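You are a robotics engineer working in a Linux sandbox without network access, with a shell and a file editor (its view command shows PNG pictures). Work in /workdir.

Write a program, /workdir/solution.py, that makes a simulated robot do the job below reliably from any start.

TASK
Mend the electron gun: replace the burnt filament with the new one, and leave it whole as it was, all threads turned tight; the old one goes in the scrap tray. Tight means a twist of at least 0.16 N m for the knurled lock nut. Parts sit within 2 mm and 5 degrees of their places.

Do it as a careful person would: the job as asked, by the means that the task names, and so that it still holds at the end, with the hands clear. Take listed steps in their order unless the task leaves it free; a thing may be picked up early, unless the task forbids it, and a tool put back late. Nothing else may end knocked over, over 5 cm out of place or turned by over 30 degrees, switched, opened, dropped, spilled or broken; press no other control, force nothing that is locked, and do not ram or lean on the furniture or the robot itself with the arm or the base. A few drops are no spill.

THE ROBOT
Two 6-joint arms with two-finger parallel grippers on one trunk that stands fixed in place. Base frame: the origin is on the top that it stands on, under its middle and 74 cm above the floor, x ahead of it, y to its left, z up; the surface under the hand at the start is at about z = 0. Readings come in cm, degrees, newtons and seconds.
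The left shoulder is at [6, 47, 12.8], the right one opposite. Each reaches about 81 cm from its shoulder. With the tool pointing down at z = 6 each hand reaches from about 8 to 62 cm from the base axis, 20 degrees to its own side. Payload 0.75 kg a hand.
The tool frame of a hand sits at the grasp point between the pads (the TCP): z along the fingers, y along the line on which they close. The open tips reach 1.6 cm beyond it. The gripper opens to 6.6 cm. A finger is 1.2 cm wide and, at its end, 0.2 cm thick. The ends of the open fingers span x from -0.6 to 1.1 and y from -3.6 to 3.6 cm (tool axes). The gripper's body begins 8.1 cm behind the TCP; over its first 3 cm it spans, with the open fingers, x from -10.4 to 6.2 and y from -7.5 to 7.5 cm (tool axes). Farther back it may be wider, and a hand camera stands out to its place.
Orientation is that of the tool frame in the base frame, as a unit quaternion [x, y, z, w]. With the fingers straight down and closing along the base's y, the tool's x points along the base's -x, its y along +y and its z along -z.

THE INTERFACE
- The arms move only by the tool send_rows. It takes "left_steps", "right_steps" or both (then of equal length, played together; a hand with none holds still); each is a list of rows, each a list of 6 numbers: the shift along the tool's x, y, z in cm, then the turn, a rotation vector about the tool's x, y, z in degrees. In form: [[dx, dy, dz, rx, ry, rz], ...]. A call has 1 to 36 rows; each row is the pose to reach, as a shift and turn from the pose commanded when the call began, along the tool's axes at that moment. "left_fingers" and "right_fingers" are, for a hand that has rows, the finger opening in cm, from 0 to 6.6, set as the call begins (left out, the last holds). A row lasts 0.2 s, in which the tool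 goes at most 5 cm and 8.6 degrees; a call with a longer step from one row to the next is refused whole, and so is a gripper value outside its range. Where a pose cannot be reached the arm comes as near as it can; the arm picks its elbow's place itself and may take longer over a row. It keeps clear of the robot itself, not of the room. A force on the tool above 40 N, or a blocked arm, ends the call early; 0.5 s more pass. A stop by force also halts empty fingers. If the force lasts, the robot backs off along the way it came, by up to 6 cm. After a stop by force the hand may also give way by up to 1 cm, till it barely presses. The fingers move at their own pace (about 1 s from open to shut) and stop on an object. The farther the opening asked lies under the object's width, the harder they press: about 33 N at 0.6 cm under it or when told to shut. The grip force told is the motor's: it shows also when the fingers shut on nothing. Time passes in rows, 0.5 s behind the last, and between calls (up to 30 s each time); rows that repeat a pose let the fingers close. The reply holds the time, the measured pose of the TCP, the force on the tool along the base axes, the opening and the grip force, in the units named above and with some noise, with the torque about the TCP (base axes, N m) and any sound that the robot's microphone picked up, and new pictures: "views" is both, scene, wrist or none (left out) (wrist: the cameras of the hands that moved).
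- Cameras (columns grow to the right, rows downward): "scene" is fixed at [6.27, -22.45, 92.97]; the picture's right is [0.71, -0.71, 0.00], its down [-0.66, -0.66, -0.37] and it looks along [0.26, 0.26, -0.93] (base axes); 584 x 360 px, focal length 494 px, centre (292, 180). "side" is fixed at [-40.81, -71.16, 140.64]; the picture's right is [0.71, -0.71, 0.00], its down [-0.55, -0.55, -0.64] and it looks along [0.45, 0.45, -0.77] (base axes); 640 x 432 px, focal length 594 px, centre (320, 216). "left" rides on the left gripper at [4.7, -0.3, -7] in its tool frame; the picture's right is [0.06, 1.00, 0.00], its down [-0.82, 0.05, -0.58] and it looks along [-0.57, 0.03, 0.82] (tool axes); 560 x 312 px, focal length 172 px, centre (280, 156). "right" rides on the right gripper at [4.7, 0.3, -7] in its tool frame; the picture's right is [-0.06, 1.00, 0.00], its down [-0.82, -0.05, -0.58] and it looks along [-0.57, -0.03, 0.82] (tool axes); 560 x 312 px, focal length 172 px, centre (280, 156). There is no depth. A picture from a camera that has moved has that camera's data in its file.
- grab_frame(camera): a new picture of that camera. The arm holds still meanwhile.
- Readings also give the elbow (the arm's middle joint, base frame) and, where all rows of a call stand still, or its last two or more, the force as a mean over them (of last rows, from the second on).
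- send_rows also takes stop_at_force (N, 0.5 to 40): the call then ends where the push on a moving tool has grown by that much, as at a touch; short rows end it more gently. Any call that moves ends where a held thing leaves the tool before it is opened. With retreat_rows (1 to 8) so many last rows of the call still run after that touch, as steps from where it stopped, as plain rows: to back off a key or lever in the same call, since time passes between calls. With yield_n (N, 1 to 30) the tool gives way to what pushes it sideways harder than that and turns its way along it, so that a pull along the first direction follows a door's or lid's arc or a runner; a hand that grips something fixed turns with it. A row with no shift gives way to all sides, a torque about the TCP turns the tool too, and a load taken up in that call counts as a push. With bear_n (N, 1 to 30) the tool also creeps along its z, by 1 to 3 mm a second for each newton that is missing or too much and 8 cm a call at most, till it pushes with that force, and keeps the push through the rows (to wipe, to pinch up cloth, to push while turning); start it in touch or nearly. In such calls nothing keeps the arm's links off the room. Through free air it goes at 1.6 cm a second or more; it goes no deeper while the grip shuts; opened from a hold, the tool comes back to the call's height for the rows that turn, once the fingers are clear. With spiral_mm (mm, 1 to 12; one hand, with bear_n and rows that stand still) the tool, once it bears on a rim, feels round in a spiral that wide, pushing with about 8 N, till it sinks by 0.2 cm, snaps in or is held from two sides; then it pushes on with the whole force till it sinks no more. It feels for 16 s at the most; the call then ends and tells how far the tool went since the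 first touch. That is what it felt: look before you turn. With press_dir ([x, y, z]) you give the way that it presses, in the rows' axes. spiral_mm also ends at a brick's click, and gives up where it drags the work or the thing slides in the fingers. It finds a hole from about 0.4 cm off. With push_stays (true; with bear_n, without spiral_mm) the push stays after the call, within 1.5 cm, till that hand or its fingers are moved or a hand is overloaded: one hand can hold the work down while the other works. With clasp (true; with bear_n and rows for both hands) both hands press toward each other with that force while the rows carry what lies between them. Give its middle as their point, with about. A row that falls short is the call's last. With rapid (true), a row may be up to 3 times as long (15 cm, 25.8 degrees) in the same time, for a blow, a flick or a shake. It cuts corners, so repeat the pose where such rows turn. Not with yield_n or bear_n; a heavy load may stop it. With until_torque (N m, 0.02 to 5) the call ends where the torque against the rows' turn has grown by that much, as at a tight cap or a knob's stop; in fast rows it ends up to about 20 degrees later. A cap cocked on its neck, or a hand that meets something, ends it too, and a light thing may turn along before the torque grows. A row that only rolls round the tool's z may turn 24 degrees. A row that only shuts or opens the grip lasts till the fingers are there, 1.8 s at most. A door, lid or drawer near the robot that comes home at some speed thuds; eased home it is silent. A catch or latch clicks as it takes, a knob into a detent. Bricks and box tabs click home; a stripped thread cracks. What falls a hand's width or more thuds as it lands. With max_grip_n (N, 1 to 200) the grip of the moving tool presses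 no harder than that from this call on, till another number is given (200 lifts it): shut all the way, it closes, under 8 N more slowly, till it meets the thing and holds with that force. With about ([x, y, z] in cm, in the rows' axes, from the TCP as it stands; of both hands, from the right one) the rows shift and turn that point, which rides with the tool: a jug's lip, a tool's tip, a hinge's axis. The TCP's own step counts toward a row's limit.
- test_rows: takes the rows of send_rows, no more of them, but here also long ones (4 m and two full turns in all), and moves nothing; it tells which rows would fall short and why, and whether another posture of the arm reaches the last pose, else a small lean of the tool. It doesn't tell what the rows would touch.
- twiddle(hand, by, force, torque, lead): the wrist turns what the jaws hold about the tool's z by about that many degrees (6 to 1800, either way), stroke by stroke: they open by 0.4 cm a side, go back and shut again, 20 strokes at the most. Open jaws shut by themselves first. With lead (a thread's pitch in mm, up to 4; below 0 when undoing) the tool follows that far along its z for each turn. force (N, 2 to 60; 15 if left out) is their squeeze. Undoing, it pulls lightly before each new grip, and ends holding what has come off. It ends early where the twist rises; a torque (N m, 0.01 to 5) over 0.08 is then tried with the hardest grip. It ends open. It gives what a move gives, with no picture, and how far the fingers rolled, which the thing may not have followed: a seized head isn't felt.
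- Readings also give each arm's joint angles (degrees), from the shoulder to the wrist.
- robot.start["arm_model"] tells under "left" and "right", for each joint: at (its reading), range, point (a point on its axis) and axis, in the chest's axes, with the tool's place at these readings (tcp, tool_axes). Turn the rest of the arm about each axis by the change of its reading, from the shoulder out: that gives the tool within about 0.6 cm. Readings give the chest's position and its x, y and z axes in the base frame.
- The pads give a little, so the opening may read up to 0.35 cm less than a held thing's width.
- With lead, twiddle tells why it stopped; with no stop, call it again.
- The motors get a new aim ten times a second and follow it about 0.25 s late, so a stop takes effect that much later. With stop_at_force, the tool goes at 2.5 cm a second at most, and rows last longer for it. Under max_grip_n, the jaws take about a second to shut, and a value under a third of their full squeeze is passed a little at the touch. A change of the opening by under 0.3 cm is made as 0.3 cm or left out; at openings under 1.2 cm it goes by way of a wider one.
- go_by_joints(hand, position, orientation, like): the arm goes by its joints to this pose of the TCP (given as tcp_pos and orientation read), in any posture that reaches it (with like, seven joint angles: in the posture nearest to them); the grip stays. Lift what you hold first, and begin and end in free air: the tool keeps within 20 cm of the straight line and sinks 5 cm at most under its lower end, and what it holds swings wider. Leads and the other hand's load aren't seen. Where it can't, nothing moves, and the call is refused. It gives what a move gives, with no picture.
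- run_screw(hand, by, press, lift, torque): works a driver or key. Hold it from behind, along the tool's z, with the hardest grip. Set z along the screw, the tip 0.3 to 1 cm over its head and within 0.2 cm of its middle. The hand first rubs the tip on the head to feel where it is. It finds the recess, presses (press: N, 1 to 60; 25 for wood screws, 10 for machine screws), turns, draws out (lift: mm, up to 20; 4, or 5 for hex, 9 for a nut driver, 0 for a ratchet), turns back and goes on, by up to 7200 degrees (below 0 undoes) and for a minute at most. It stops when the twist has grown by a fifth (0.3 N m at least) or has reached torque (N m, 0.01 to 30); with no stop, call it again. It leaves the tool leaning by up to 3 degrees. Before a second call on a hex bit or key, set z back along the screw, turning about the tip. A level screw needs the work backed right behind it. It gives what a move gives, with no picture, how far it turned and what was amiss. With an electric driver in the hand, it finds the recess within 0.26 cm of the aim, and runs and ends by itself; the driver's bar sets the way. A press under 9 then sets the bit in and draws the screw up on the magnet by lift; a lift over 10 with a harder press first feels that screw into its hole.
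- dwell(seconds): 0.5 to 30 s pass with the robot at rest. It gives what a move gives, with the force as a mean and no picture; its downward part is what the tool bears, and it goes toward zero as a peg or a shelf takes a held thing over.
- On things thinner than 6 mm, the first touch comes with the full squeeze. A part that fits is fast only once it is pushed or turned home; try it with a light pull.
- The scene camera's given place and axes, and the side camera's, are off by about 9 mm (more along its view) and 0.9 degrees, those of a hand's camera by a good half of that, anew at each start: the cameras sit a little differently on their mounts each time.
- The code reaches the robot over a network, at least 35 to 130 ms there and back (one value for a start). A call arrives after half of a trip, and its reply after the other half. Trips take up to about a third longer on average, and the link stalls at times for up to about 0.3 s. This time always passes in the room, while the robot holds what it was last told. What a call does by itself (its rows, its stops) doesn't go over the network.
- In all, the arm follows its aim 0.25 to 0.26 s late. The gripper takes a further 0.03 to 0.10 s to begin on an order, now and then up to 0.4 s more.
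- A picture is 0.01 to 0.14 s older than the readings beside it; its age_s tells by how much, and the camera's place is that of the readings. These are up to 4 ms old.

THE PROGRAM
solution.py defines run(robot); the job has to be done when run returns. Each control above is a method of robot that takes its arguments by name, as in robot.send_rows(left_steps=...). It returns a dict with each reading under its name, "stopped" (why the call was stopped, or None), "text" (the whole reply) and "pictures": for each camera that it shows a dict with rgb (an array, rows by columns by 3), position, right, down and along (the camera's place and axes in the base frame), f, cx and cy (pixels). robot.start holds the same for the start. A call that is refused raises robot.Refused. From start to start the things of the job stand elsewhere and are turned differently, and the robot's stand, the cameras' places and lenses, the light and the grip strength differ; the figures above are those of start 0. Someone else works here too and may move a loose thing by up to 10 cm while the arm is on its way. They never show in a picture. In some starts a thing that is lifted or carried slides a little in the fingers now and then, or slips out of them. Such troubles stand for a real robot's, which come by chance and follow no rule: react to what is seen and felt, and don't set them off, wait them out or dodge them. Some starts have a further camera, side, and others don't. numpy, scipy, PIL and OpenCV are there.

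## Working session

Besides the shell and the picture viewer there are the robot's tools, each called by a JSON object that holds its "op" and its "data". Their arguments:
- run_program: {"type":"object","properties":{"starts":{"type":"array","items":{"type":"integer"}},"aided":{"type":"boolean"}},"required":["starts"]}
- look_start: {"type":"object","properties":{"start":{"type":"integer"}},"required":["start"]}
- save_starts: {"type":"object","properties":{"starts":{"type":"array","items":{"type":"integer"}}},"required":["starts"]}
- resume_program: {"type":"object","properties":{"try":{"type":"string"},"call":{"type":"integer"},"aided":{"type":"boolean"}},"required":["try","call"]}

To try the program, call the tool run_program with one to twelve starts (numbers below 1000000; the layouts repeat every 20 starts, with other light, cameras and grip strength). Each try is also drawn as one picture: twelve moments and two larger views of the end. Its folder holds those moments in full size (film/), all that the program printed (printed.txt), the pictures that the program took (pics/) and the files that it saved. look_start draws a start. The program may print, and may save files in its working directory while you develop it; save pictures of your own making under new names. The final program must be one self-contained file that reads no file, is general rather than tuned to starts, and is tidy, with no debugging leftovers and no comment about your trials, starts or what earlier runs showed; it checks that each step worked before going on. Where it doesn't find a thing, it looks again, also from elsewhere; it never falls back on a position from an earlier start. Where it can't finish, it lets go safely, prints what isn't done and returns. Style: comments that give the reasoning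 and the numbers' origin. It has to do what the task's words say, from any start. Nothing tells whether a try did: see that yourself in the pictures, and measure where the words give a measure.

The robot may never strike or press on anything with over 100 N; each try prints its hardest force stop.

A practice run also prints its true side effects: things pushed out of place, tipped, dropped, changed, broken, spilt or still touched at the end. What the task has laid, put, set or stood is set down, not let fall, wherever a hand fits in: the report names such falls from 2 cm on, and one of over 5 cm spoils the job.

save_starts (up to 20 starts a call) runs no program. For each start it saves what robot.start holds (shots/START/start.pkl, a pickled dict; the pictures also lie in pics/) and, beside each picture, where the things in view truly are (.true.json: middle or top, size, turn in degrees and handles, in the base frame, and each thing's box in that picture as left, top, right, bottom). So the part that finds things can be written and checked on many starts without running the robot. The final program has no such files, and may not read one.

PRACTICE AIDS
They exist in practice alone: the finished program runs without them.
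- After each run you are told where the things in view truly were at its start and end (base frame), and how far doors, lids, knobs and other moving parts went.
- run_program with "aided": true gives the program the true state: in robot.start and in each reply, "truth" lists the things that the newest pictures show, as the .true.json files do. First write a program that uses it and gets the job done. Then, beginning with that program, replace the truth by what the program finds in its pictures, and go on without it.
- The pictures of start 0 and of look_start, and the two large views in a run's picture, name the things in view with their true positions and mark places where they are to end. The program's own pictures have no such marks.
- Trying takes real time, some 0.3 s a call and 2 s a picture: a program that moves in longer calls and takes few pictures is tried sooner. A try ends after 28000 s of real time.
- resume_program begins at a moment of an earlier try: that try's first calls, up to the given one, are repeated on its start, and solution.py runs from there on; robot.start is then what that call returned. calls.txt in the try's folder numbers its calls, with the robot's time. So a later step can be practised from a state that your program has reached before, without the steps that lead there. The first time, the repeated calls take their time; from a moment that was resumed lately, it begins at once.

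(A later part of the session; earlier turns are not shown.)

```bash
cd /workdir/dev; cat c_view.py d_shape.py e_parts.py
```

```text
# ------------------------------------------------------------------ pictures

def camera_axes(picture):
    return Rotation.from_matrix(np.array([picture[k] for k in ("right", "down", "along")]).T).as_matrix()


def behind(solids, points, eye):
    """Which points the cylinders (radius, from, to) about the z axis hide from the eye."""
    way, hidden = eye - points, np.zeros(len(points), bool)
    nearest = -(points[:, :2] * way[:, :2]).sum(1) / np.maximum((way[:, :2] ** 2).sum(1), 1e-9)
    for radius, low, high in solids:
        ends = np.sort((np.array([low, high]) - points[:, 2:]) / way[:, 2:], axis=1)
        start = np.maximum(ends[:, 0], 0.01)
        passing = points + np.clip(nearest, start, ends[:, 1])[:, None] * way
        hidden |= (ends[:, 1] > start) & (np.linalg.norm(passing[:, :2], axis=1) < radius + 0.01)
    return hidden


class View:
    """A picture with the place and axes of its camera."""

    def __init__(self, picture):
        rgb = np.asarray(picture["rgb"], np.float32)[..., :3]
        # Most of the dull middle tones are the grey mat, so their median tells the colour cast.
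        middle = rgb[(np.abs(rgb.mean(2) - 90) < 58) & (rgb.max(2) < 1.8 * rgb.min(2))][::7]
        self.rgb = rgb / np.median(middle / middle.mean(1, keepdims=True), axis=0)
        self.smooth = cv2.GaussianBlur(self.rgb, (0, 0), 0.5)
        self.f = picture["f"]
        self.centre = np.array([picture["cx"], picture["cy"]]) - 0.5    # pixels count from their middles
        self.place, self.axes = np.array(picture["position"], float), camera_axes(picture)
        self.blocks = []        # (pose, solids) of what is known to stand in the way

    def project(self, points):
        local = (np.asarray(points) - self.place) @ self.axes
        return local[..., :2] / np.maximum(local[..., 2:], 1e-3) * self.f + self.centre

    def ray(self, pixels):
        flat = (np.asarray(pixels, float) - self.centre) / self.f
        return unit(np.concatenate([flat, np.ones(flat.shape[:-1] + (1,))], -1) @ self.axes.T)

    def on_level(self, pixels, z):
        """Where the pixels' rays meet the height z."""
        rays = self.ray(pixels)
        return self.place + rays * (z - self.place[2]) / np.minimum(rays[..., 2:], -1e-3)

    def scale(self, point):
        """Pixels to the centimetre at a point."""
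        return self.f / ((np.asarray(point) - self.place) @ self.axes[:, 2])

    def inside(self, pixels, margin=0):
        height, width = self.rgb.shape[:2]
        return ((pixels >= margin) & (pixels <= np.array([width, height]) - 1 - margin)).all(-1)

    def sample(self, pixels, image=None):
        """The picture's values between its pixels; `pixels` is a table of (column, row)."""
        return cv2.remap(self.smooth if image is None else image, np.asarray(pixels, np.float32), None,
                         cv2.INTER_LINEAR, borderMode=cv2.BORDER_REPLICATE)

    def silhouette(self, points):
        """A mask of the pixels that a body with these corners covers."""
        mask, pixels = np.zeros(self.rgb.shape[:2], np.uint8), self.project(points)
        if self.inside(pixels).any():
            cv2.fillConvexPoly(mask, cv2.convexHull(np.clip(pixels, -1e4, 1e4).round().astype(np.int32)), 1)
        return mask

    def shows(self, points):
        shows = self.inside(self.project(points), 3) & ((points - self.place) @ self.axes[:, 2] > 1)
        for pose, solids in self.blocks:
            shows &= ~behind(solids, (points - pose.p) @ pose.R, (self.place - pose.p) @ pose.R)
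        return shows


class HandView(View):
    """A hand camera's picture; its place follows the arm's calibration."""

    def __init__(self, picture, arm):
        super().__init__(picture)
        self.arm = arm
        # The picture tells the hand's turn most finely. Its place is the TCP's reading, as for moves.
        self.q = arm.ik(arm.fk(arm.q)[0], self.axes @ arm.mount[1].T, arm.q)
        self.width = arm.width
        self.update()

    def update(self):
        arm = self.arm
        self.tcp, self.tool = arm.fk(self.q + arm.offset)
        self.place = self.tcp + self.tool @ (arm.mount[0] + arm.mount_error[:3])
        self.axes = self.tool @ turn(arm.mount_error[3:]) @ arm.mount[1]

    def shows(self, points):
        """Also leaves out what lies behind the fingers, judged where a ray passes their tips."""
        eye, local = (self.place - self.tcp) @ self.tool, (points - self.tcp) @ self.tool
        share = np.minimum(1, (TIP + 0.2 - eye[2]) / np.maximum(local[..., 2:] - eye[2], 1e-3))
        x, y, _ = np.moveaxis(eye + share * (local - eye), -1, 0)
        y = np.abs(y) - self.width / 2
        return super().shows(points) & ((y < -0.08) | (x > 0.9 + 0.15 * y))


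def patches(mask, least=4):
    """The pixels (column, row) of each connected patch of a mask."""
    labels, _ = ndimage.label(mask)
    for k, box in enumerate(ndimage.find_objects(labels)):
        rows, columns = np.nonzero(labels[box] == k + 1)
        if len(rows) >= least:
            yield np.c_[columns + box[1].start, rows + box[0].start]


def colour_mask(view, name):
    """The pixels of a colour. The ratios leave room for the cameras' casts."""
    r, g, b = view.smooth.transpose(2, 0, 1)
    mat, glare = np.percentile(view.smooth.mean(2), 45), (r > 225) & (r > 1.2 * b)
    return {"red": (r > 60) & (r > 1.55 * g) & (r > 1.5 * b) & (g < 1.35 * b + 10),
            "copper": (r > 90) & (r > 1.15 * g) & (g > 1.12 * b) & (r > 1.45 * b) | glare,
            "brass": (r > 70) & (g > 0.6 * r) & (g < 1.15 * r) & (b < 0.68 * g),
            "brown": (r > 1.1 * mat) & (r > 1.1 * b) & (r < 1.5 * b) & (r > g) & (g > b),
            "bright": (np.minimum(r, b) > min(1.45 * mat + 25, 190))}[name]


def bright_spots(view):
    """Middles and areas of the small bright patches that have an even, dark ground all round."""
    grey = view.rgb.min(2).astype(np.float32)
    ground = cv2.morphologyEx(cv2.GaussianBlur(grey, (0, 0), 1), cv2.MORPH_OPEN, np.ones((27, 27)))
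    found = []
    for pixels in patches(grey > 1.35 * ground + 30, 10):
        low, high = pixels.min(0) - 4, pixels.max(0) + 5
        if len(pixels) > 600 or not view.inside(np.array([low, high])).all():
            continue
        window = grey[low[1]:high[1], low[0]:high[0]]
        core = np.zeros(window.shape, bool)
        core[tuple((pixels - low).T[::-1])] = True
        near = ndimage.binary_dilation(core, iterations=2)
        ring = window[ndimage.binary_dilation(near) & ~near]
        dark, bright = np.median(ring), np.median(window[core])
        if np.abs(np.percentile(ring, [4, 96]) - dark).max() > 0.3 * (bright - dark):
            continue
        share = np.clip((window - dark) / (bright - dark) / 0.6 - 0.2, 0, 1) * near
        found.append([*(low + ndimage.center_of_mass(share)[::-1]), share.sum()])
    return np.array(found).reshape(-1, 3)



# ------------------------------------------------------------------ fitting turned parts to pictures

def circle(count):
    angle = (np.arange(count) + 0.5) * 2 * np.pi / count
    return np.c_[np.cos(angle), np.sin(angle), np.zeros(count)]


class Fit:
    """A part's pose: the middle of its underside and its axes, and how well the pictures agree.

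    The swell is the number of pixels by which glare makes the part seem larger. The support is the
    share of its outline that lies on edges; the evidence also counts how long that outline is.
    """

    def __init__(self, p, R=np.eye(3), swell=0.0, support=0.0):
        self.p, self.R, self.swell, self.support = np.array(p, float), R, swell, support
        self.evidence = 0.0

    @property
    def tilt(self):
        return np.degrees(np.arccos(np.clip(self.R[2, 2], -1, 1)))

    @property
    def yaw(self):
        return np.degrees(np.arctan2(self.R[1, 0], self.R[0, 0]))

    def place(self, points):
        return self.p + np.asarray(points) @ self.R.T

    def moved(self, change, frame=np.eye(3)):
        return Fit(self.p + frame @ change[:3], turn(frame @ change[3:6]) @ self.R, self.swell + change[6])

    def within(self, p, R):
        """This pose as seen from the frame (p, R)."""
        return Fit((self.p - p) @ R, R.T @ self.R, self.swell, self.support)

    def carried(self, p, R):
        """This pose, given in the frame (p, R), as seen from the base."""
        return Fit(p + R @ self.p, R @ self.R, self.swell, self.support)


def best(fits):
    return max(fits, key=lambda fit: fit.support)


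class Shape:
    """What shows of a turned part.

    solids: the cylinders (radius, from, to) that hide things.
    rims: its edges (radius, height) or (radius, height, x); a hole has a radius below zero.
    wires: dark strokes (from, to) that stand out against the first solid's top.
    """

    def __init__(self, solids, rims, wires=()):
        self.solids = solids
        points, along = [], []
        for radius, height, *x in rims:
            ring = circle(int(26 * abs(radius)) + 10)
            points.append(abs(radius) * ring + [sum(x), 0, height])
            along.append(np.sign(radius) * np.cross(UP, ring))
        count = sum(map(len, points))
        for start, end in np.array(wires, float):
            points.append(np.linspace(start, end, 11)[1:-1])
            along.append(np.tile(unit(end - start), (9, 1)))
        self.points, self.along = np.vstack(points), np.vstack(along)
        self.wire = np.arange(len(self.points)) >= count

    def edges(self, eye, flanks):
        """The edges that the part itself leaves in view: their points, their directions and which are rims."""
        points, rim = self.points, ~self.wire
        along = self.along * np.sign(eye[2] - points[:, 2:])
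        for (radius, low, high), side in itertools.product(self.solids if flanks else (), (1, -1)):
            angle = np.arctan2(eye[1], eye[0]) + side * np.arccos(radius / max(np.linalg.norm(eye[:2]), radius))
            heights = np.arange(low + 0.1, high, 0.2)[:, None] * UP
            points = np.vstack([points, at((radius + 0.015) * np.array([np.cos(angle), np.sin(angle)]), 0) + heights])
            along, rim = np.vstack([along, 0 * heights + side * UP]), np.r_[rim, [True] * len(heights)]
        radius, _, top = self.solids[0]
        ground = points + (top - points[:, 2:]) / (eye[2] - points[:, 2:]) * (eye - points)
        backed = (np.linalg.norm(ground[:, :2], axis=1) < radius - 0.15) & (eye[2] > top)
        shown = ~behind(self.solids, points, eye) & (rim | backed)
        return points[shown], along[shown], rim[shown]

    def outline(self, view, fit):
        """The points that show, their pixels, the outward normals of their edges and which are rims.

        The straight flanks count only for a part that lies on its side.
        """
        points, along, rim = self.edges((view.place - fit.p) @ fit.R, abs(fit.tilt - 90) < 40)
        shown = view.shows(fit.place(points))
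        pixels = view.project(fit.place(points[shown]))
        along = view.project(fit.place((points + 0.01 * along)[shown])) - pixels
        return points[shown], pixels, unit(along[:, ::-1] * [-1, 1] + 1e-9), rim[shown]

    def fit(self, views, start, spread, frame=np.eye(3), guess=None, reaches=(4, 3, 2, 1.5, 1.5)):
        """Draw the outline onto the nearest edges in the pictures, beginning at `guess`.

        `spread` tells how far the pose may be from `start` along and about the axes of `frame`,
        and how much it may swell.
        """
        spread, change = np.maximum(spread, 1e-3), np.zeros(7)
        if guess is not None:
            change[:6] = np.r_[(guess.p - start.p) @ frame, angles(guess.R @ start.R.T) @ frame]
        for reach in reaches:
            fit, found = start.moved(change, frame), []
            nudged = [start.moved(change + 0.01 * step, frame) for step in np.eye(7)[:6]]
            for view in views:
                points, pixels, normals, rim = self.outline(view, fit)
                if len(points) < 8:
                    continue
                slopes = [((view.project(n.place(points)) - pixels) * normals).sum(1) / 0.01 for n in nudged]
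                miss, sure = find_edges(view, pixels + fit.swell * normals * rim[:, None], normals, reach, rim)
                found.append(np.c_[np.array(slopes).T, rim, miss, sure])
            if not found:
                return fit
            found = np.vstack(found)
            rows, miss, sure, step = found[:, :7], found[:, 7], found[:, 8], np.zeros(7)
            for _ in range(4):
                # Neighbouring points err alike, so each counts as if it were off by 0.6 pixels.
                weighted = rows.T * sure / (1 + ((miss - rows @ step) / (0.3 * reach)) ** 2) ** 2 / 0.6 ** 2
                step = np.linalg.solve(weighted @ rows + np.diag(spread ** -2.0),
                                       weighted @ miss - change / spread ** 2)
            change += step
            hits, rim = (np.abs(miss - rows @ step) < 0.6) * sure, rows[:, 6]
        fit = start.moved(change, frame)
        # Glare can wash out the thin wires, so a wire that is not seen tells little.
        fit.support, fit.evidence = np.average(hits, weights=0.5 + 0.5 * rim), np.sum(hits - 0.1 - 0.3 * rim)
        return fit

    def slide(self, view, start, reach):
        """The pose within `reach` cm, at the same height, whose rims lie best on edges."""
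        points, pixels, normals, rim = self.outline(view, start)
        if rim.sum() < 8:
            return start
        middle = start.place(points).mean(0)
        count = int(reach * view.scale(middle) / 1.2) + 1
        shifts = 1.2 * (np.indices((2 * count + 1,) * 2).reshape(2, -1).T[:, None] - count)
        outer, inner = (view.sample(shifts + pixels[rim] + side * normals[rim]) for side in (1, -1))
        slope = np.linalg.norm(outer - inner, axis=2)
        score = (slope / (slope + 40)).mean(1)
        way = view.on_level(view.project(middle) + shifts[np.argmax(score), 0], middle[2]) - middle
        return Fit(start.p + way, start.R, start.swell, score.max())

    def spin(self, views, start):
        """Turn the pose about its axis till the wires lie on the darkest strokes."""
        spins = np.arange(-90, 90, 3)
        shifts = 0.7 * (np.indices((5, 5)).reshape(2, -1).T[:, None] - 2)
        score = np.zeros(len(spins))
        for view in views:
            dark = cv2.morphologyEx(view.smooth.mean(2), cv2.MORPH_BLACKHAT, np.ones((5, 5)))
            for k, spin in enumerate(spins):
                _, pixels, _, rim = self.outline(view, Fit(start.p, start.R @ turn(UP * spin)))
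                if not rim.all():
                    score[k] += np.sqrt(view.sample(shifts + pixels[~rim], dark)).sum(1).max()
        return Fit(start.p, start.R @ turn(UP * spins[np.argmax(score)]), start.swell)


def find_edges(view, pixels, normals, reach, rim):
    """How far along each normal the nearest edge (or dark stroke, if not `rim`) lies, and how sure it is."""
    steps = np.arange(-np.ceil(reach * 4) - 8, np.ceil(reach * 4) + 9) / 4
    profile = view.sample(pixels[:, None] + steps[:, None] * normals[:, None])
    grey = profile.mean(2)
    response = np.where(rim[:, None], np.linalg.norm(profile[:, 9:-5] - profile[:, 5:-9], axis=2),
                        2 * (np.minimum(grey[:, :-14], grey[:, 14:]) - grey[:, 7:-7]))
    steps, inner = steps[8:-8], response[:, 1:-1]
    peaks = inner * ((inner >= response[:, :-2]) & (inner >= response[:, 2:]))
    chosen = np.argmax(peaks / (1 + (steps / reach) ** 2), axis=1)
    height = peaks[np.arange(len(chosen)), chosen]
    # The middle of a peak's upper part is steadier than its very top.
    share = (np.maximum(inner - 0.6 * height[:, None], 0) + 1e-9) * (np.abs(steps - steps[chosen, None]) < 1.1)
    return (share * steps).sum(1) / share.sum(1), np.clip((height - 4) / 10, 0, 1)

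# ------------------------------------------------------------------ the parts of the gun

class Part(Shape):
    """A loose part. Heights are those of its underside, in cm.

    width: across the wall that the fingers take; waist: the height of that wall's middle;
    grip: the TCP's height over the underside; seat: where it sits on the gun;
    mouth: where it first meets what guides it there; foot: how far its pins reach below it.
    """

    def __init__(self, name, colour, width, grip, seat, mouth, solids, rims, wires=(), foot=0.0, waist=None):
        super().__init__(solids, rims, wires)
        self.plain = Shape(solids, rims)
        self.name, self.colour, self.width, self.grip = name, colour, width, grip
        self.seat, self.mouth, self.foot = seat, mouth, foot
        self.radius, _, self.face = solids[0]
        self.waist = waist or self.face / 2
        self.height = self.points[:, 2].max()
        self.hull = np.vstack([self.points, [PIN_X, 0, -foot], [-PIN_X, 0, -foot]])

    def middle(self, fit):
        return fit.place(UP * self.waist)

    def span(self, fit):
        """The heights of its lowest and its highest point."""
        z = fit.place(self.hull)[:, 2]
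        return z.min(), z.max()

    def resting(self, xy, floor, R):
        """The pose with these axes in which it touches a floor, with its middle over xy."""
        return Fit(at(xy - self.waist * R[:2, 2], floor - (self.hull @ R[2]).min()), R)

    def turned_over(self, fit):
        return Fit(fit.place(UP * self.face), fit.R @ turn([180, 0, 0]), fit.swell, fit.support)

    def grip_point(self, fit, R=DOWN):
        """Where the TCP goes to take the part. If it has toppled, the fingertips pass its middle by 5 mm."""
        return self.middle(fit) - R[:, 2] * (self.grip - self.waist if fit.tilt < TOPPLED else TIP - 0.5)


POST_TOP = 7.22
PIN, PIN_X = 0.8, 0.5       # the filament's pins: their length and their distance from its axis
FALLEN = np.degrees(np.arctan2(PIN, 1.21))     # its tilt when it lies on both pins and its rim
TOPPLED = 45                # beyond this tilt a part counts as lying on its side or on its head
WIRES = [((x, 0, 0.8), (x, 0, 1.4)) for x in (PIN_X, -PIN_X)] + [((x, 0, 1.4), (0, 0, 2.17)) for x in (PIN_X, -PIN_X)]
DISC = dict(width=2.6, grip=1.75, seat=POST_TOP, mouth=POST_TOP + PIN, solids=[(1.29, 0, 0.8)],
            rims=[(1.29, 0.8), (1.29, 0)], wires=WIRES, foot=PIN)

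DUST_CAP = Part("dust cap", "red", 4.7, 1.9, 8.22, 9.4, [(2.36, 0.03, 1.97)],
                [(2.36, 1.97), (2.36, 0.03), (-2.05, 0.03)])
NUT = Part("lock nut", "brass", 5.4, 1.9, 6.42, 8.0, [(2.7, 0.03, 1.77)],
           [(2.7, 1.77), (-2.03, 1.77), (2.7, 0.03), (-2.36, 0.03)])
GRID_CAP = Part("grid cap", "bright", 4.0, 2.4, POST_TOP, 8.95, [(2.0, 0, 2.03), (2.22, 0, 0.42)],
                [(2.0, 2.03), (2.22, 0.42), (-0.08, 2.43), (2.18, 0), (-1.8, 0)], waist=1.3)
COLLAR = Part("centring collar", "brass", 3.4, 1.9, POST_TOP, 8.05, [(1.68, 0, 1.17), (1.08, 1.17, 1.5)],
              [(1.68, 1.17), (1.08, 1.5), (-0.86, 1.5), (1.68, 0), (-1.42, 0)])
SPACER = Part("copper spacer", "copper", 3.4, 1.7, 8.42, 8.75, [(1.68, 0, 0.52)],
              [(1.68, 0.52), (-1.22, 0.52), (1.68, 0), (-1.22, 0)])
# The spacer rides on the collar and is as wide, so the fingers take both at once.
PAIR = Part("collar with its spacer", "copper", 3.4, 1.9, POST_TOP, 8.05, [(1.68, 0, 1.68)],
            [(1.68, 1.68), (-1.22, 1.68), (1.68, 0)])
RINGS = (PAIR, COLLAR, SPACER)
OLD = Part("burnt filament", "brown", **DISC)
NEW = Part("new filament", "bright", **DISC)
POST = Shape([(2.17, -2, 0)], [(2.17, 0), (-0.235, 0, PIN_X), (-0.235, 0, -PIN_X)])
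```

```bash
cd /workdir/dev; cat f_calib.py g_room.py
```

```text
# ------------------------------------------------------------------ the gun as a calibration target

SCREWS = np.array([[-3.8, -5.2], [-3.8, 5.2], [3.8, 5.2], [3.8, -5.2]])   # on the gun's plate
SCREW_Z, SCREW_RADIUS = 1.2, 0.48
CAP_TOP = 10.32


class Survey:
    """Fits the gun's place, the joints' offsets and the cameras' mounts to the plate's screws."""

    # Spread of an arm's unknowns: six joint offsets (degrees), the mount's shift (cm) and turn,
    # and the shoulder's shift.
    SPREAD = np.array([2.0] * 6 + [0.4] * 3 + [0.5] * 3 + [0.5] * 3)

    def __init__(self, xy):
        self.xy, self.yaw = np.array(xy[:2], float), 0.0
        self.sights = []        # (view, which screws, their pixels)
        self.caps = []          # (view, pixel of the middle of the dust cap's upper rim)
        self.cap = np.zeros(2)  # how far the cap sits off the gun's axis
        self.touches = []       # (arm, joint readings) with the fingertips on the cap

    def screws(self):
        return at(self.xy, 0) + np.c_[SCREWS, [SCREW_Z] * 4] @ turn(UP * self.yaw).T

    def candidates(self, view):
        """The bright spots that are as large as a screw's head, and where they lie."""
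        spots = bright_spots(view)
        points = view.on_level(spots[:, :2], SCREW_Z)
        slant = np.abs(view.ray(spots[:, :2])[:, 2]) / (view.ray(spots[:, :2]) @ view.axes[:, 2])
        size = np.sqrt(spots[:, 2] / np.pi / slant) / view.scale(points) / SCREW_RADIUS
        good = (size > 0.75) & (size < 1.45) & (np.linalg.norm(points[:, :2] - self.xy, axis=1) < 13)
        return spots[good, :2], points[good, :2]

    def recognise(self, view):
        """Match the screws in a picture whose camera may still be 2 cm and 6 degrees off."""
        pixels, points = self.candidates(view)
        first, match = not self.sights, None
        for count in (4, 3):
            for spots in itertools.permutations(range(len(points)), count):
                for which in itertools.combinations(range(4), count):
                    seen, model = points[list(spots)] @ [1, 1j], SCREWS[list(which)] @ [1, 1j]
                    a, b = seen - seen.mean(), model - model.mean()
                    spin = np.vdot(b, a) / np.vdot(b, b)
                    middle = seen.mean() - spin * model.mean()
                    yaw = np.angle(spin, deg=True)
                    # The plate looks the same after half a turn: keep to one of the two.
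                    if abs(wrap(yaw - self.yaw)) > (90 if first else 15) or not 0.8 < abs(spin) < 1.25:
                        continue
                    off, miss = abs(middle - self.xy @ [1, 1j]), np.abs(a - spin * b).max()
                    cost = miss + 0.05 * off + 0.3 * (4 - count)
                    if miss < 0.55 and off < 4.5 and (match is None or cost < match[0]):
                        match = cost, np.array(which), pixels[list(spots)], middle, yaw
        if match is None:
            return False
        _, which, pixels, middle, yaw = match
        if first:
            self.xy, self.yaw = np.array([middle.real, middle.imag]), yaw
        self.sights.append((view, which, pixels))
        return True

    def match(self, view):
        """Take the screws that lie near where they are expected; the mount alone may put them 1 cm off."""
        pixels, points = self.candidates(view)
        if len(points) == 0:
            return False
        apart = np.linalg.norm(self.screws()[:, None, :2] - points, axis=2)
        which = np.flatnonzero(apart.min(1) < 1.5)
        if len(which):
            self.sights.append((view, which, pixels[apart.argmin(1)[which]]))
        return len(which) > 0

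    def own(self, arm):
        return [view for view, _, _ in self.sights if view.arm is arm]

    def use(self, views):
        """Take in those of an arm's pictures that can be matched by now.

        One with less than three screws in view has to wait till others have shown where they are.
        """
        for view in views:
            own = self.own(view.arm)
            if view not in own:
                view.update()
                if self.match(view) if len(own) >= 2 else self.recognise(view):
                    self.fit()

    def sound(self, arm):
        """Whether the fit is good, and has the turned pictures that tell the camera's mount."""
        turns = [view.q[5] for view in self.own(arm)]
        return len(turns) >= 6 and np.ptp(turns) > 100 and np.median(self.fit()) < 0.6

    def match_cap(self, view):
        """The cap stands at the height of the work, so it pins the fit down where that matters."""
        start = Fit(at(self.xy + self.cap, DUST_CAP.seat))
        if view.shows(start.place(DUST_CAP.points)).mean() > 0.6:
            fit = DUST_CAP.fit([view], start, [0.5, 0.5, 0.1, 0, 0, 0, 0.3], guess=DUST_CAP.slide(view, start, 0.6))
            if fit.support > 0.5:
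                self.caps.append((view, view.project(fit.place(UP * DUST_CAP.face))))

    def fit(self):
        """Solve for all unknowns; returns each screw sighting's miss in pixels."""
        arms = list(dict.fromkeys(view.arm for view, _, _ in self.sights))
        views = set(sight[0] for sight in self.sights + self.caps)

        def misses(x):
            self.xy, self.yaw, self.cap = x[:2].copy(), x[2], x[3:5].copy()
            for arm, own in zip(arms, x[5:].reshape(-1, 15)):
                arm.offset, arm.mount_error, arm.base = np.split(own.copy(), [6, 12])
            for view in views:
                view.update()
            screws, cap = self.screws(), at(self.xy + self.cap, DUST_CAP.seat + DUST_CAP.face)
            out = [(view.project(screws[which]) - pixels).ravel() / 0.2 for view, which, pixels in self.sights]
            out += [(view.project(cap) - pixel) / 0.2 for view, pixel in self.caps]
            for arm, q in self.touches:
                p, R = arm.fk(q + arm.offset)
                out.append([(p[2] + TIP * R[2, 2] - CAP_TOP) / 0.02])
            return np.concatenate(out + [self.cap / 0.08, (x[5:].reshape(-1, 15) / self.SPREAD).ravel()])

        x = np.concatenate([self.xy, [self.yaw], self.cap] + [np.r_[a.offset, a.mount_error, a.base] for a in arms])
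        x = least_squares(misses, x, loss="soft_l1", f_scale=2.0, max_nfev=25, ftol=1e-4).x
        count = sum(len(which) for _, which, _ in self.sights)
        return 0.2 * np.linalg.norm(misses(x)[:2 * count].reshape(-1, 2), axis=1)


def find_dust_cap(view):
    """The red cap: a red patch of its size with dark mat round it, unlike those on the leaflet."""
    grey, found = view.rgb.min(2).astype(np.float32), []
    for pixels in patches(ndimage.binary_opening(colour_mask(view, "red")), 25):
        point = view.on_level(pixels.mean(0), CAP_TOP - 0.6)
        radius = np.sqrt(len(pixels) / np.pi) / view.scale(point)
        if not 1.7 < radius < 3.3 or np.linalg.norm(point[:2]) > 60:
            continue
        ring = view.project(at(point, 0) + 9.5 * circle(48))
        paper = np.mean(view.sample(ring[None], grey)) / view.rgb[pixels[:, 1], pixels[:, 0], 0].mean()
        found.append((paper, *point[:2]))
    return np.array(min(found)[1:]) if found else None



# ------------------------------------------------------------------ the bench

PLATE, PLATE_TOP = np.array([4.6, 6.0]), 1.0    # half the sides of the gun's plate, and its height
TRAY_FLOOR, TRAY_RIM = 0.4, 2.6
GUN_RADIUS = 2.9        # of the ribbed insulator


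class Room:
    """Where the parts are, and where a hand has room: clear of the gun, the camera's pole and the leaflet."""

    CORNER = np.array([-20, -60])   # of a map with cells of 1 cm

    def __init__(self, scene, gun, yaw):
        self.gun, self.yaw, self.tray = gun, yaw, None
        # The parts that lie on the gun, or may, with the heights that they reach.
        self.stack = {part: part.seat + part.height for part in (OLD, PAIR, GRID_CAP, NUT, DUST_CAP)}
        self.places = {}        # where each part that is off the gun was last put or seen
        self.fallen = set()     # the parts that may lie any way up
        # The scene camera errs by up to 2 cm; the gun, whose place is known by now, tells by how much.
        seen = find_dust_cap(scene)
        self.scene_error = at(seen - gun, 0) if seen is not None and self.from_gun(seen) < 5 else np.zeros(3)
        scene.place = scene.place - self.scene_error
        # Paper is what is bright and over 9 cm wide, with its prints (under 200 cm2). So is the bare table.
        paper = cv2.dilate(colour_mask(scene, "bright").astype(np.uint8), np.ones((3, 3)))
        for pixels in patches(paper == 0, 1):
            paper[pixels[:, 1], pixels[:, 0]] = len(pixels) < 200 * scene.scale(at(gun, 0)) ** 2
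        cells = scene.project(np.dstack([*np.indices((110, 120)), np.zeros((110, 120))]) + at(self.CORNER, 0))
        paper = cv2.morphologyEx(scene.sample(cells, paper), cv2.MORPH_OPEN, np.ones((9, 9))) > 0
        self.to_paper = ndimage.distance_transform_edt(~paper) - ndimage.distance_transform_edt(paper)
        self.to_thing = ndimage.distance_transform_edt((scene.sample(cells, things(scene)) == 0) | paper)

    @property
    def top(self):
        return max([POST_TOP, *self.stack.values()]) + 0.1

    def read(self, distances, points):
        cells = (np.atleast_2d(points)[:, :2] - self.CORNER).T
        return ndimage.map_coordinates(distances, cells, order=1, mode="nearest")

    def from_paper(self, points):
        return self.read(self.to_paper, points)

    def from_gun(self, points):
        return np.linalg.norm(np.asarray(points)[..., :2] - self.gun, axis=-1)

    def from_plate(self, points):
        return (np.abs((np.asarray(points)[..., :2] - self.gun) @ turn(UP * self.yaw)[:2, :2]) - PLATE).max(-1)

    def floors(self, xy):
        """The heights on which a thing that is within 2 cm of xy may lie."""
        floors = [0.0] * int(self.from_plate(xy) > -2) + [PLATE_TOP] * int(self.from_plate(xy) < 2)
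        from_tray = np.inf if self.tray is None else np.linalg.norm(xy - self.tray)
        return floors * int(from_tray > 4) + [TRAY_FLOOR] * int(from_tray < 7)

    def ground(self, point):
        """The height to pass over: the gun's top, sloping down to that of the loose things as the fingers taper."""
        return np.interp(self.from_gun(point), [7, 13], [self.top, 3])

    def crowding(self, p, R, opening):
        """By how much the hand comes nearer than 1 cm to anything in its way (sum of squares)."""
        # The fingers are wedges; the body's outline is rounded off at its corners.
        hand = [(x * (0.6 + 0.12 * h), y * (opening / 2 + 0.2 + 0.37 * h), TIP - h)
                for h in (0, 2, 4, 6) for x in (-1, 1) for y in (-1, 1)]
        body = [(5.5, y, -6) for y in (-1.5, 1.5)]      # the camera
        body += [(x, side * y, -back) for x, y in ((6.2, 3), (2.5, 7.5), (-4, 7.5), (-10.4, 4))
                 for side in (-1, 0, 1) for back in (8.1, 12, 16)[:1 + 2 * pitched(R)]]
        points = p + np.array(hand + body) @ R.T
        z = points[:, 2]
        # Only a pitched hand's body comes down to the loose things, which are up to 3 cm high.
        loose = np.min([self.read(self.to_thing, points) - 1]
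                       + [np.linalg.norm(points[:, :2] - xy, axis=1) - 3 for xy in self.places.values()], axis=0)
        gaps = [np.maximum(self.from_gun(points) - GUN_RADIUS, z - self.top + 0.5),
                np.linalg.norm(points[:, :2], axis=1) - np.where(z < 4, 5.5, 2.0),
                self.from_paper(points) + 0.3 * z,      # the leaflet leans back by 20 degrees
                np.maximum(loose, z - 3)[len(hand):]]
        return np.sum(np.maximum(1 - np.concatenate(gaps), 0) ** 2)

    def hides(self, xy, eye):
        """The share of a small part at xy that the gun hides from a camera."""
        points = at(xy - self.gun, 1.5) + 1.3 * circle(8)
        return behind([(GUN_RADIUS, 0, self.top)], points, eye - at(self.gun, 0)).mean()

    def sightings(self, view, part):
        """The places where a patch of the part's colour and size shows, the likeliest first."""
        z, found = part.foot + part.face, []
        mask = colour_mask(view, part.colour)
        for other, xy in self.places.items():
            if other is not part:
                mask &= view.silhouette(at(xy, other.foot) + other.points * [1.05, 1.05, 1]) == 0
        if part.colour in ("bright", "brown"):
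            mask = ndimage.binary_opening(ndimage.binary_closing(mask), iterations=2)
        for pixels in patches(mask, 15):
            points = view.on_level(pixels, z)[:, :2].astype(np.float32)
            xy, radius = cv2.minEnclosingCircle(points)
            size, roundness = radius / part.radius, cv2.contourArea(cv2.convexHull(points)) / (np.pi * radius ** 2)
            if (0.65 < size < 1.6 and roundness > (0.3 if part in self.fallen else 0.45)
                    and self.from_paper(xy)[0] > 0 and self.from_gun(xy) > GUN_RADIUS + 0.5
                    and 7 < np.linalg.norm(xy) < 60):
                found.append((abs(np.log(size / 1.05)) + 1 - roundness, xy))
        return [np.array(xy) for _, xy in sorted(found)]

    def identify(self, part, views, xy):
        """The pose of a part that lies at xy, or up to 4 cm from there; None if the pictures don't show it."""
        near = [spot for view in views[::-1] for spot in self.sightings(view, part) if np.linalg.norm(spot - xy) < 4]
        spots = [xy] + [spot for spot in near if np.linalg.norm(spot - xy) > 1][:1]
        floor = min(self.floors(spots[-1]))
        fits = [locate(part, views, spot, self.floors(spot), 1.5) for spot in spots]
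        self.log = [(round(f.tilt), round(float(f.support), 2), round(f.evidence)) for f in fits] + [len(near)]  #D
        if part is not PAIR and (part in self.fallen or near and not likeliest(part, views, fits, floor)):
            fits += tumbled(part, views, (near or spots)[0], self.floors(spots[-1]), 1.5)
        fit = likeliest(part, views, fits, floor)
        self.fits = fits  #D
        if fit is None or part in self.fallen and mistaken(part, views, fit, floor):
            return None
        if part.foot and FALLEN + 7 < fit.tilt < 60:
            # A filament cannot rest so; but it does rest the other way up, on its rim and its wire, at 132 degrees.
            return part.turned_over(fit)
        return right_end(part, views, fit)


def things(view):
    """A mask of all that is brighter or more coloured than the mat."""
    high, low = view.smooth.max(2), view.smooth.min(2)
    return (colour_mask(view, "bright") | (high - low > 0.25 * high + 12)).astype(np.uint8)


class Clutter:
    """Tells from pictures where things lie on the mat."""

    def __init__(self):
        self.masks = []

    def add(self, view, known=None):
        """Take in a picture; what a body with the corners `known` covers in it tells nothing."""
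        self.masks.append((view, things(view), 0 * things(view) if known is None else view.silhouette(known)))

    def share(self, points):
        """The share of the points at which no picture shows bare mat (of those that show at all)."""
        shown, bare = np.zeros((2, len(points)), bool)
        for view, *masks in self.masks:
            thing, covered = (view.sample(view.project(points)[None], mask)[0] > 0 for mask in masks)
            shows = view.shows(points) & ~covered
            shown |= shows
            bare |= shows & ~thing
        return np.sum(shown & ~bare) / max(shown.sum(), 1)


def find_tray(view):
    """The middle of the yellow tray (12 by 8.5 cm), or of as much of it as shows."""
    found = []
    for pixels in patches(ndimage.binary_closing(colour_mask(view, "brass"), iterations=2), 150):
        xy, sides, _ = cv2.minAreaRect(view.on_level(pixels, TRAY_RIM - 0.5)[:, :2].astype(np.float32))
        misfit = abs(max(sides) - 12) + abs(min(sides) - 8.5)
        if misfit < 7 and max(sides) > 7.5 and np.linalg.norm(xy) < 65:
            found.append((misfit, *xy))
    return np.array(min(found)[1:]) if found else None


def locate(part, views, xy, floors, reach):
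    """The pose of a part that stands within `reach` cm of xy, on one of the floors.

    A white disc's outline hardly tells its tilt, so the poses in which it can rest come first:
    upright or, for a filament, fallen onto its rim. Any other has to fit clearly better.
    """
    rests = [np.eye(3)] + [turn(UP * yaw) @ turn([FALLEN, 0, 0]) for yaw in range(0, 360, 30) if part.foot]
    fits = []
    for floor, R in itertools.product(floors, rests):
        start = part.resting(xy, floor, R)
        stands, slid = start.tilt < 1, part.slide(views[-1], start, reach)
        for fit in (slid, start) if stands else (slid,):
            fit = part.plain.fit(views, fit, [0.5, 0.5, 0.2, 0, 0, 15, 0.3])
            if part.foot:
                fit = part.spin(views, fit) if stands else fit
                fit = part.fit(views, fit, [0.2, 0.2, 0.1, 0, 0, 10, 0.2])
            fits.append(fit)
    fits.sort(key=lambda fit: -fit.support)
    free = best(part.fit(views, fit, [0.5, 0.5, 0.5, 12, 12, 10, 0.2]) for fit in fits[:4])
    locate.log = [(round(f.tilt), float(round(f.support, 2))) for f in fits[:2] + [free]]  #D
    return free if free.support > fits[0].support + 0.15 else fits[0]


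def tumbled(part, views, xy, floors, reach):
    """Fits of a part that has fallen and may lie any way up; its axis is tried in steps of about 22 degrees."""
    # The spacer is the same on its head, and it stays on the collar only while that is nearly upright.
    steepest, starts = {SPACER: 90, PAIR: 45}.get(part, 180), []
    for floor, tilt in itertools.product(floors, np.arange(22.5, steepest + 1, 22.5)):
        for yaw in np.linspace(0, 360, int(16 * np.sin(np.radians(tilt))) + 1, endpoint=False):
            start = part.resting(xy, floor, turn(UP * yaw) @ turn([tilt, 0, 0]))
            starts.append(part.plain.slide(views[-1], start, reach))
    rough = [part.plain.fit(views, start, [0.5, 0.5, 0.3, 10, 10, 10, 0.3], reaches=(4, 2))
             for start in sorted(starts, key=lambda fit: -fit.support)[:40]]
    fits = [part.fit(views, part.spin(views, fit) if part.foot else fit, [0.3, 0.3, 0.3, 8, 8, 8, 0.2])
            for fit in sorted(rough, key=lambda fit: -fit.evidence)[:8]]
    return [fit for fit in fits if fit.tilt < steepest + 10]


def mistaken(part, views, fit, floor):
    """After a fall, the collar and its spacer may lie together or alone; whichever fits best is there."""
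    if part not in RINGS:
        return False
    # A flat ring also fits on the top of a higher one, so what stands on the floor is preferred to what floats.
    low = part.span(fit)[0]
    footings = [(low, 1.0)] + [(floor, 0.9)] * int(low > floor + 0.5)
    for rival, R in [*itertools.product(RINGS, (fit.R, np.eye(3))), (COLLAR, DOWN)]:
        for z, share in footings if rival is not part else ():
            start = rival.slide(views[-1], rival.resting(part.middle(fit)[:2], z, R), 1.0)
            other = rival.fit(views, start, [0.5, 0.5, 0.1, 3, 3, 0, 0.3])
            if (other.evidence > share * fit.evidence and other.support > share * fit.support
                    and has_colour(rival, views, other)):
                return True
    return False


def right_end(part, views, fit):
    """The dust cap's outline is the same on its head. But its top is evenly lit, and its inside is not."""
    if part is not DUST_CAP:
        return fit
    facing = [unit(view.place - part.middle(fit)) @ fit.R[:, 2] for view in views]
    front = np.argmax(np.abs(facing))
    view, top = views[front], facing[front] > 0
    points = fit.place(np.vstack([circle(24) * radius for radius in (0.6, 1.2, 1.7)]) + UP * part.face * top)
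    points = points[view.shows(points)]
    if len(points) < 30:
        return fit
    dark, bright = np.percentile(view.sample(view.project(points)[None]).mean(2), [5, 95])
    return part.turned_over(fit) if (bright > 1.7 * dark) == top else fit     # 1.4 times at most, against 2 at least


def likeliest(part, views, fits, floor):
    """Of the fits that are well supported, in colour and not sunk into the floor, the one with most evidence."""
    fits = [fit for fit in fits
            if fit.support > 0.45 and part.span(fit)[0] > floor - 0.35 and has_colour(part, views, fit)]
    return max(fits, key=lambda fit: fit.evidence, default=None)


def cover(part, view, fit, colour):
    """The share of a part's silhouette that has a colour."""
    return cv2.mean(colour_mask(view, colour).astype(np.uint8), view.silhouette(fit.place(part.points)))[0]


def has_colour(part, views, fit):
    """Glare can wash a colour out, so a very good fit will do instead; only the two filaments are shaped alike."""
    def share(view, colour):
        face = part.face * ((view.place - part.middle(fit)) @ fit.R[:, 2] > 0)
        ring = view.project(fit.place(circle(24) * 0.88 * part.radius + UP * face))
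        if abs(fit.tilt - 90) < 30:
            return cover(part, view, fit, colour)
        return view.sample(ring[None], colour_mask(view, colour).astype(np.uint8)).mean()

    if max(share(view, part.colour) for view in views) > 0.4:
        return True
    return fit.support > 0.75 and not (part is NEW or part is OLD and share(views[-1], "bright") > 0.2)
```

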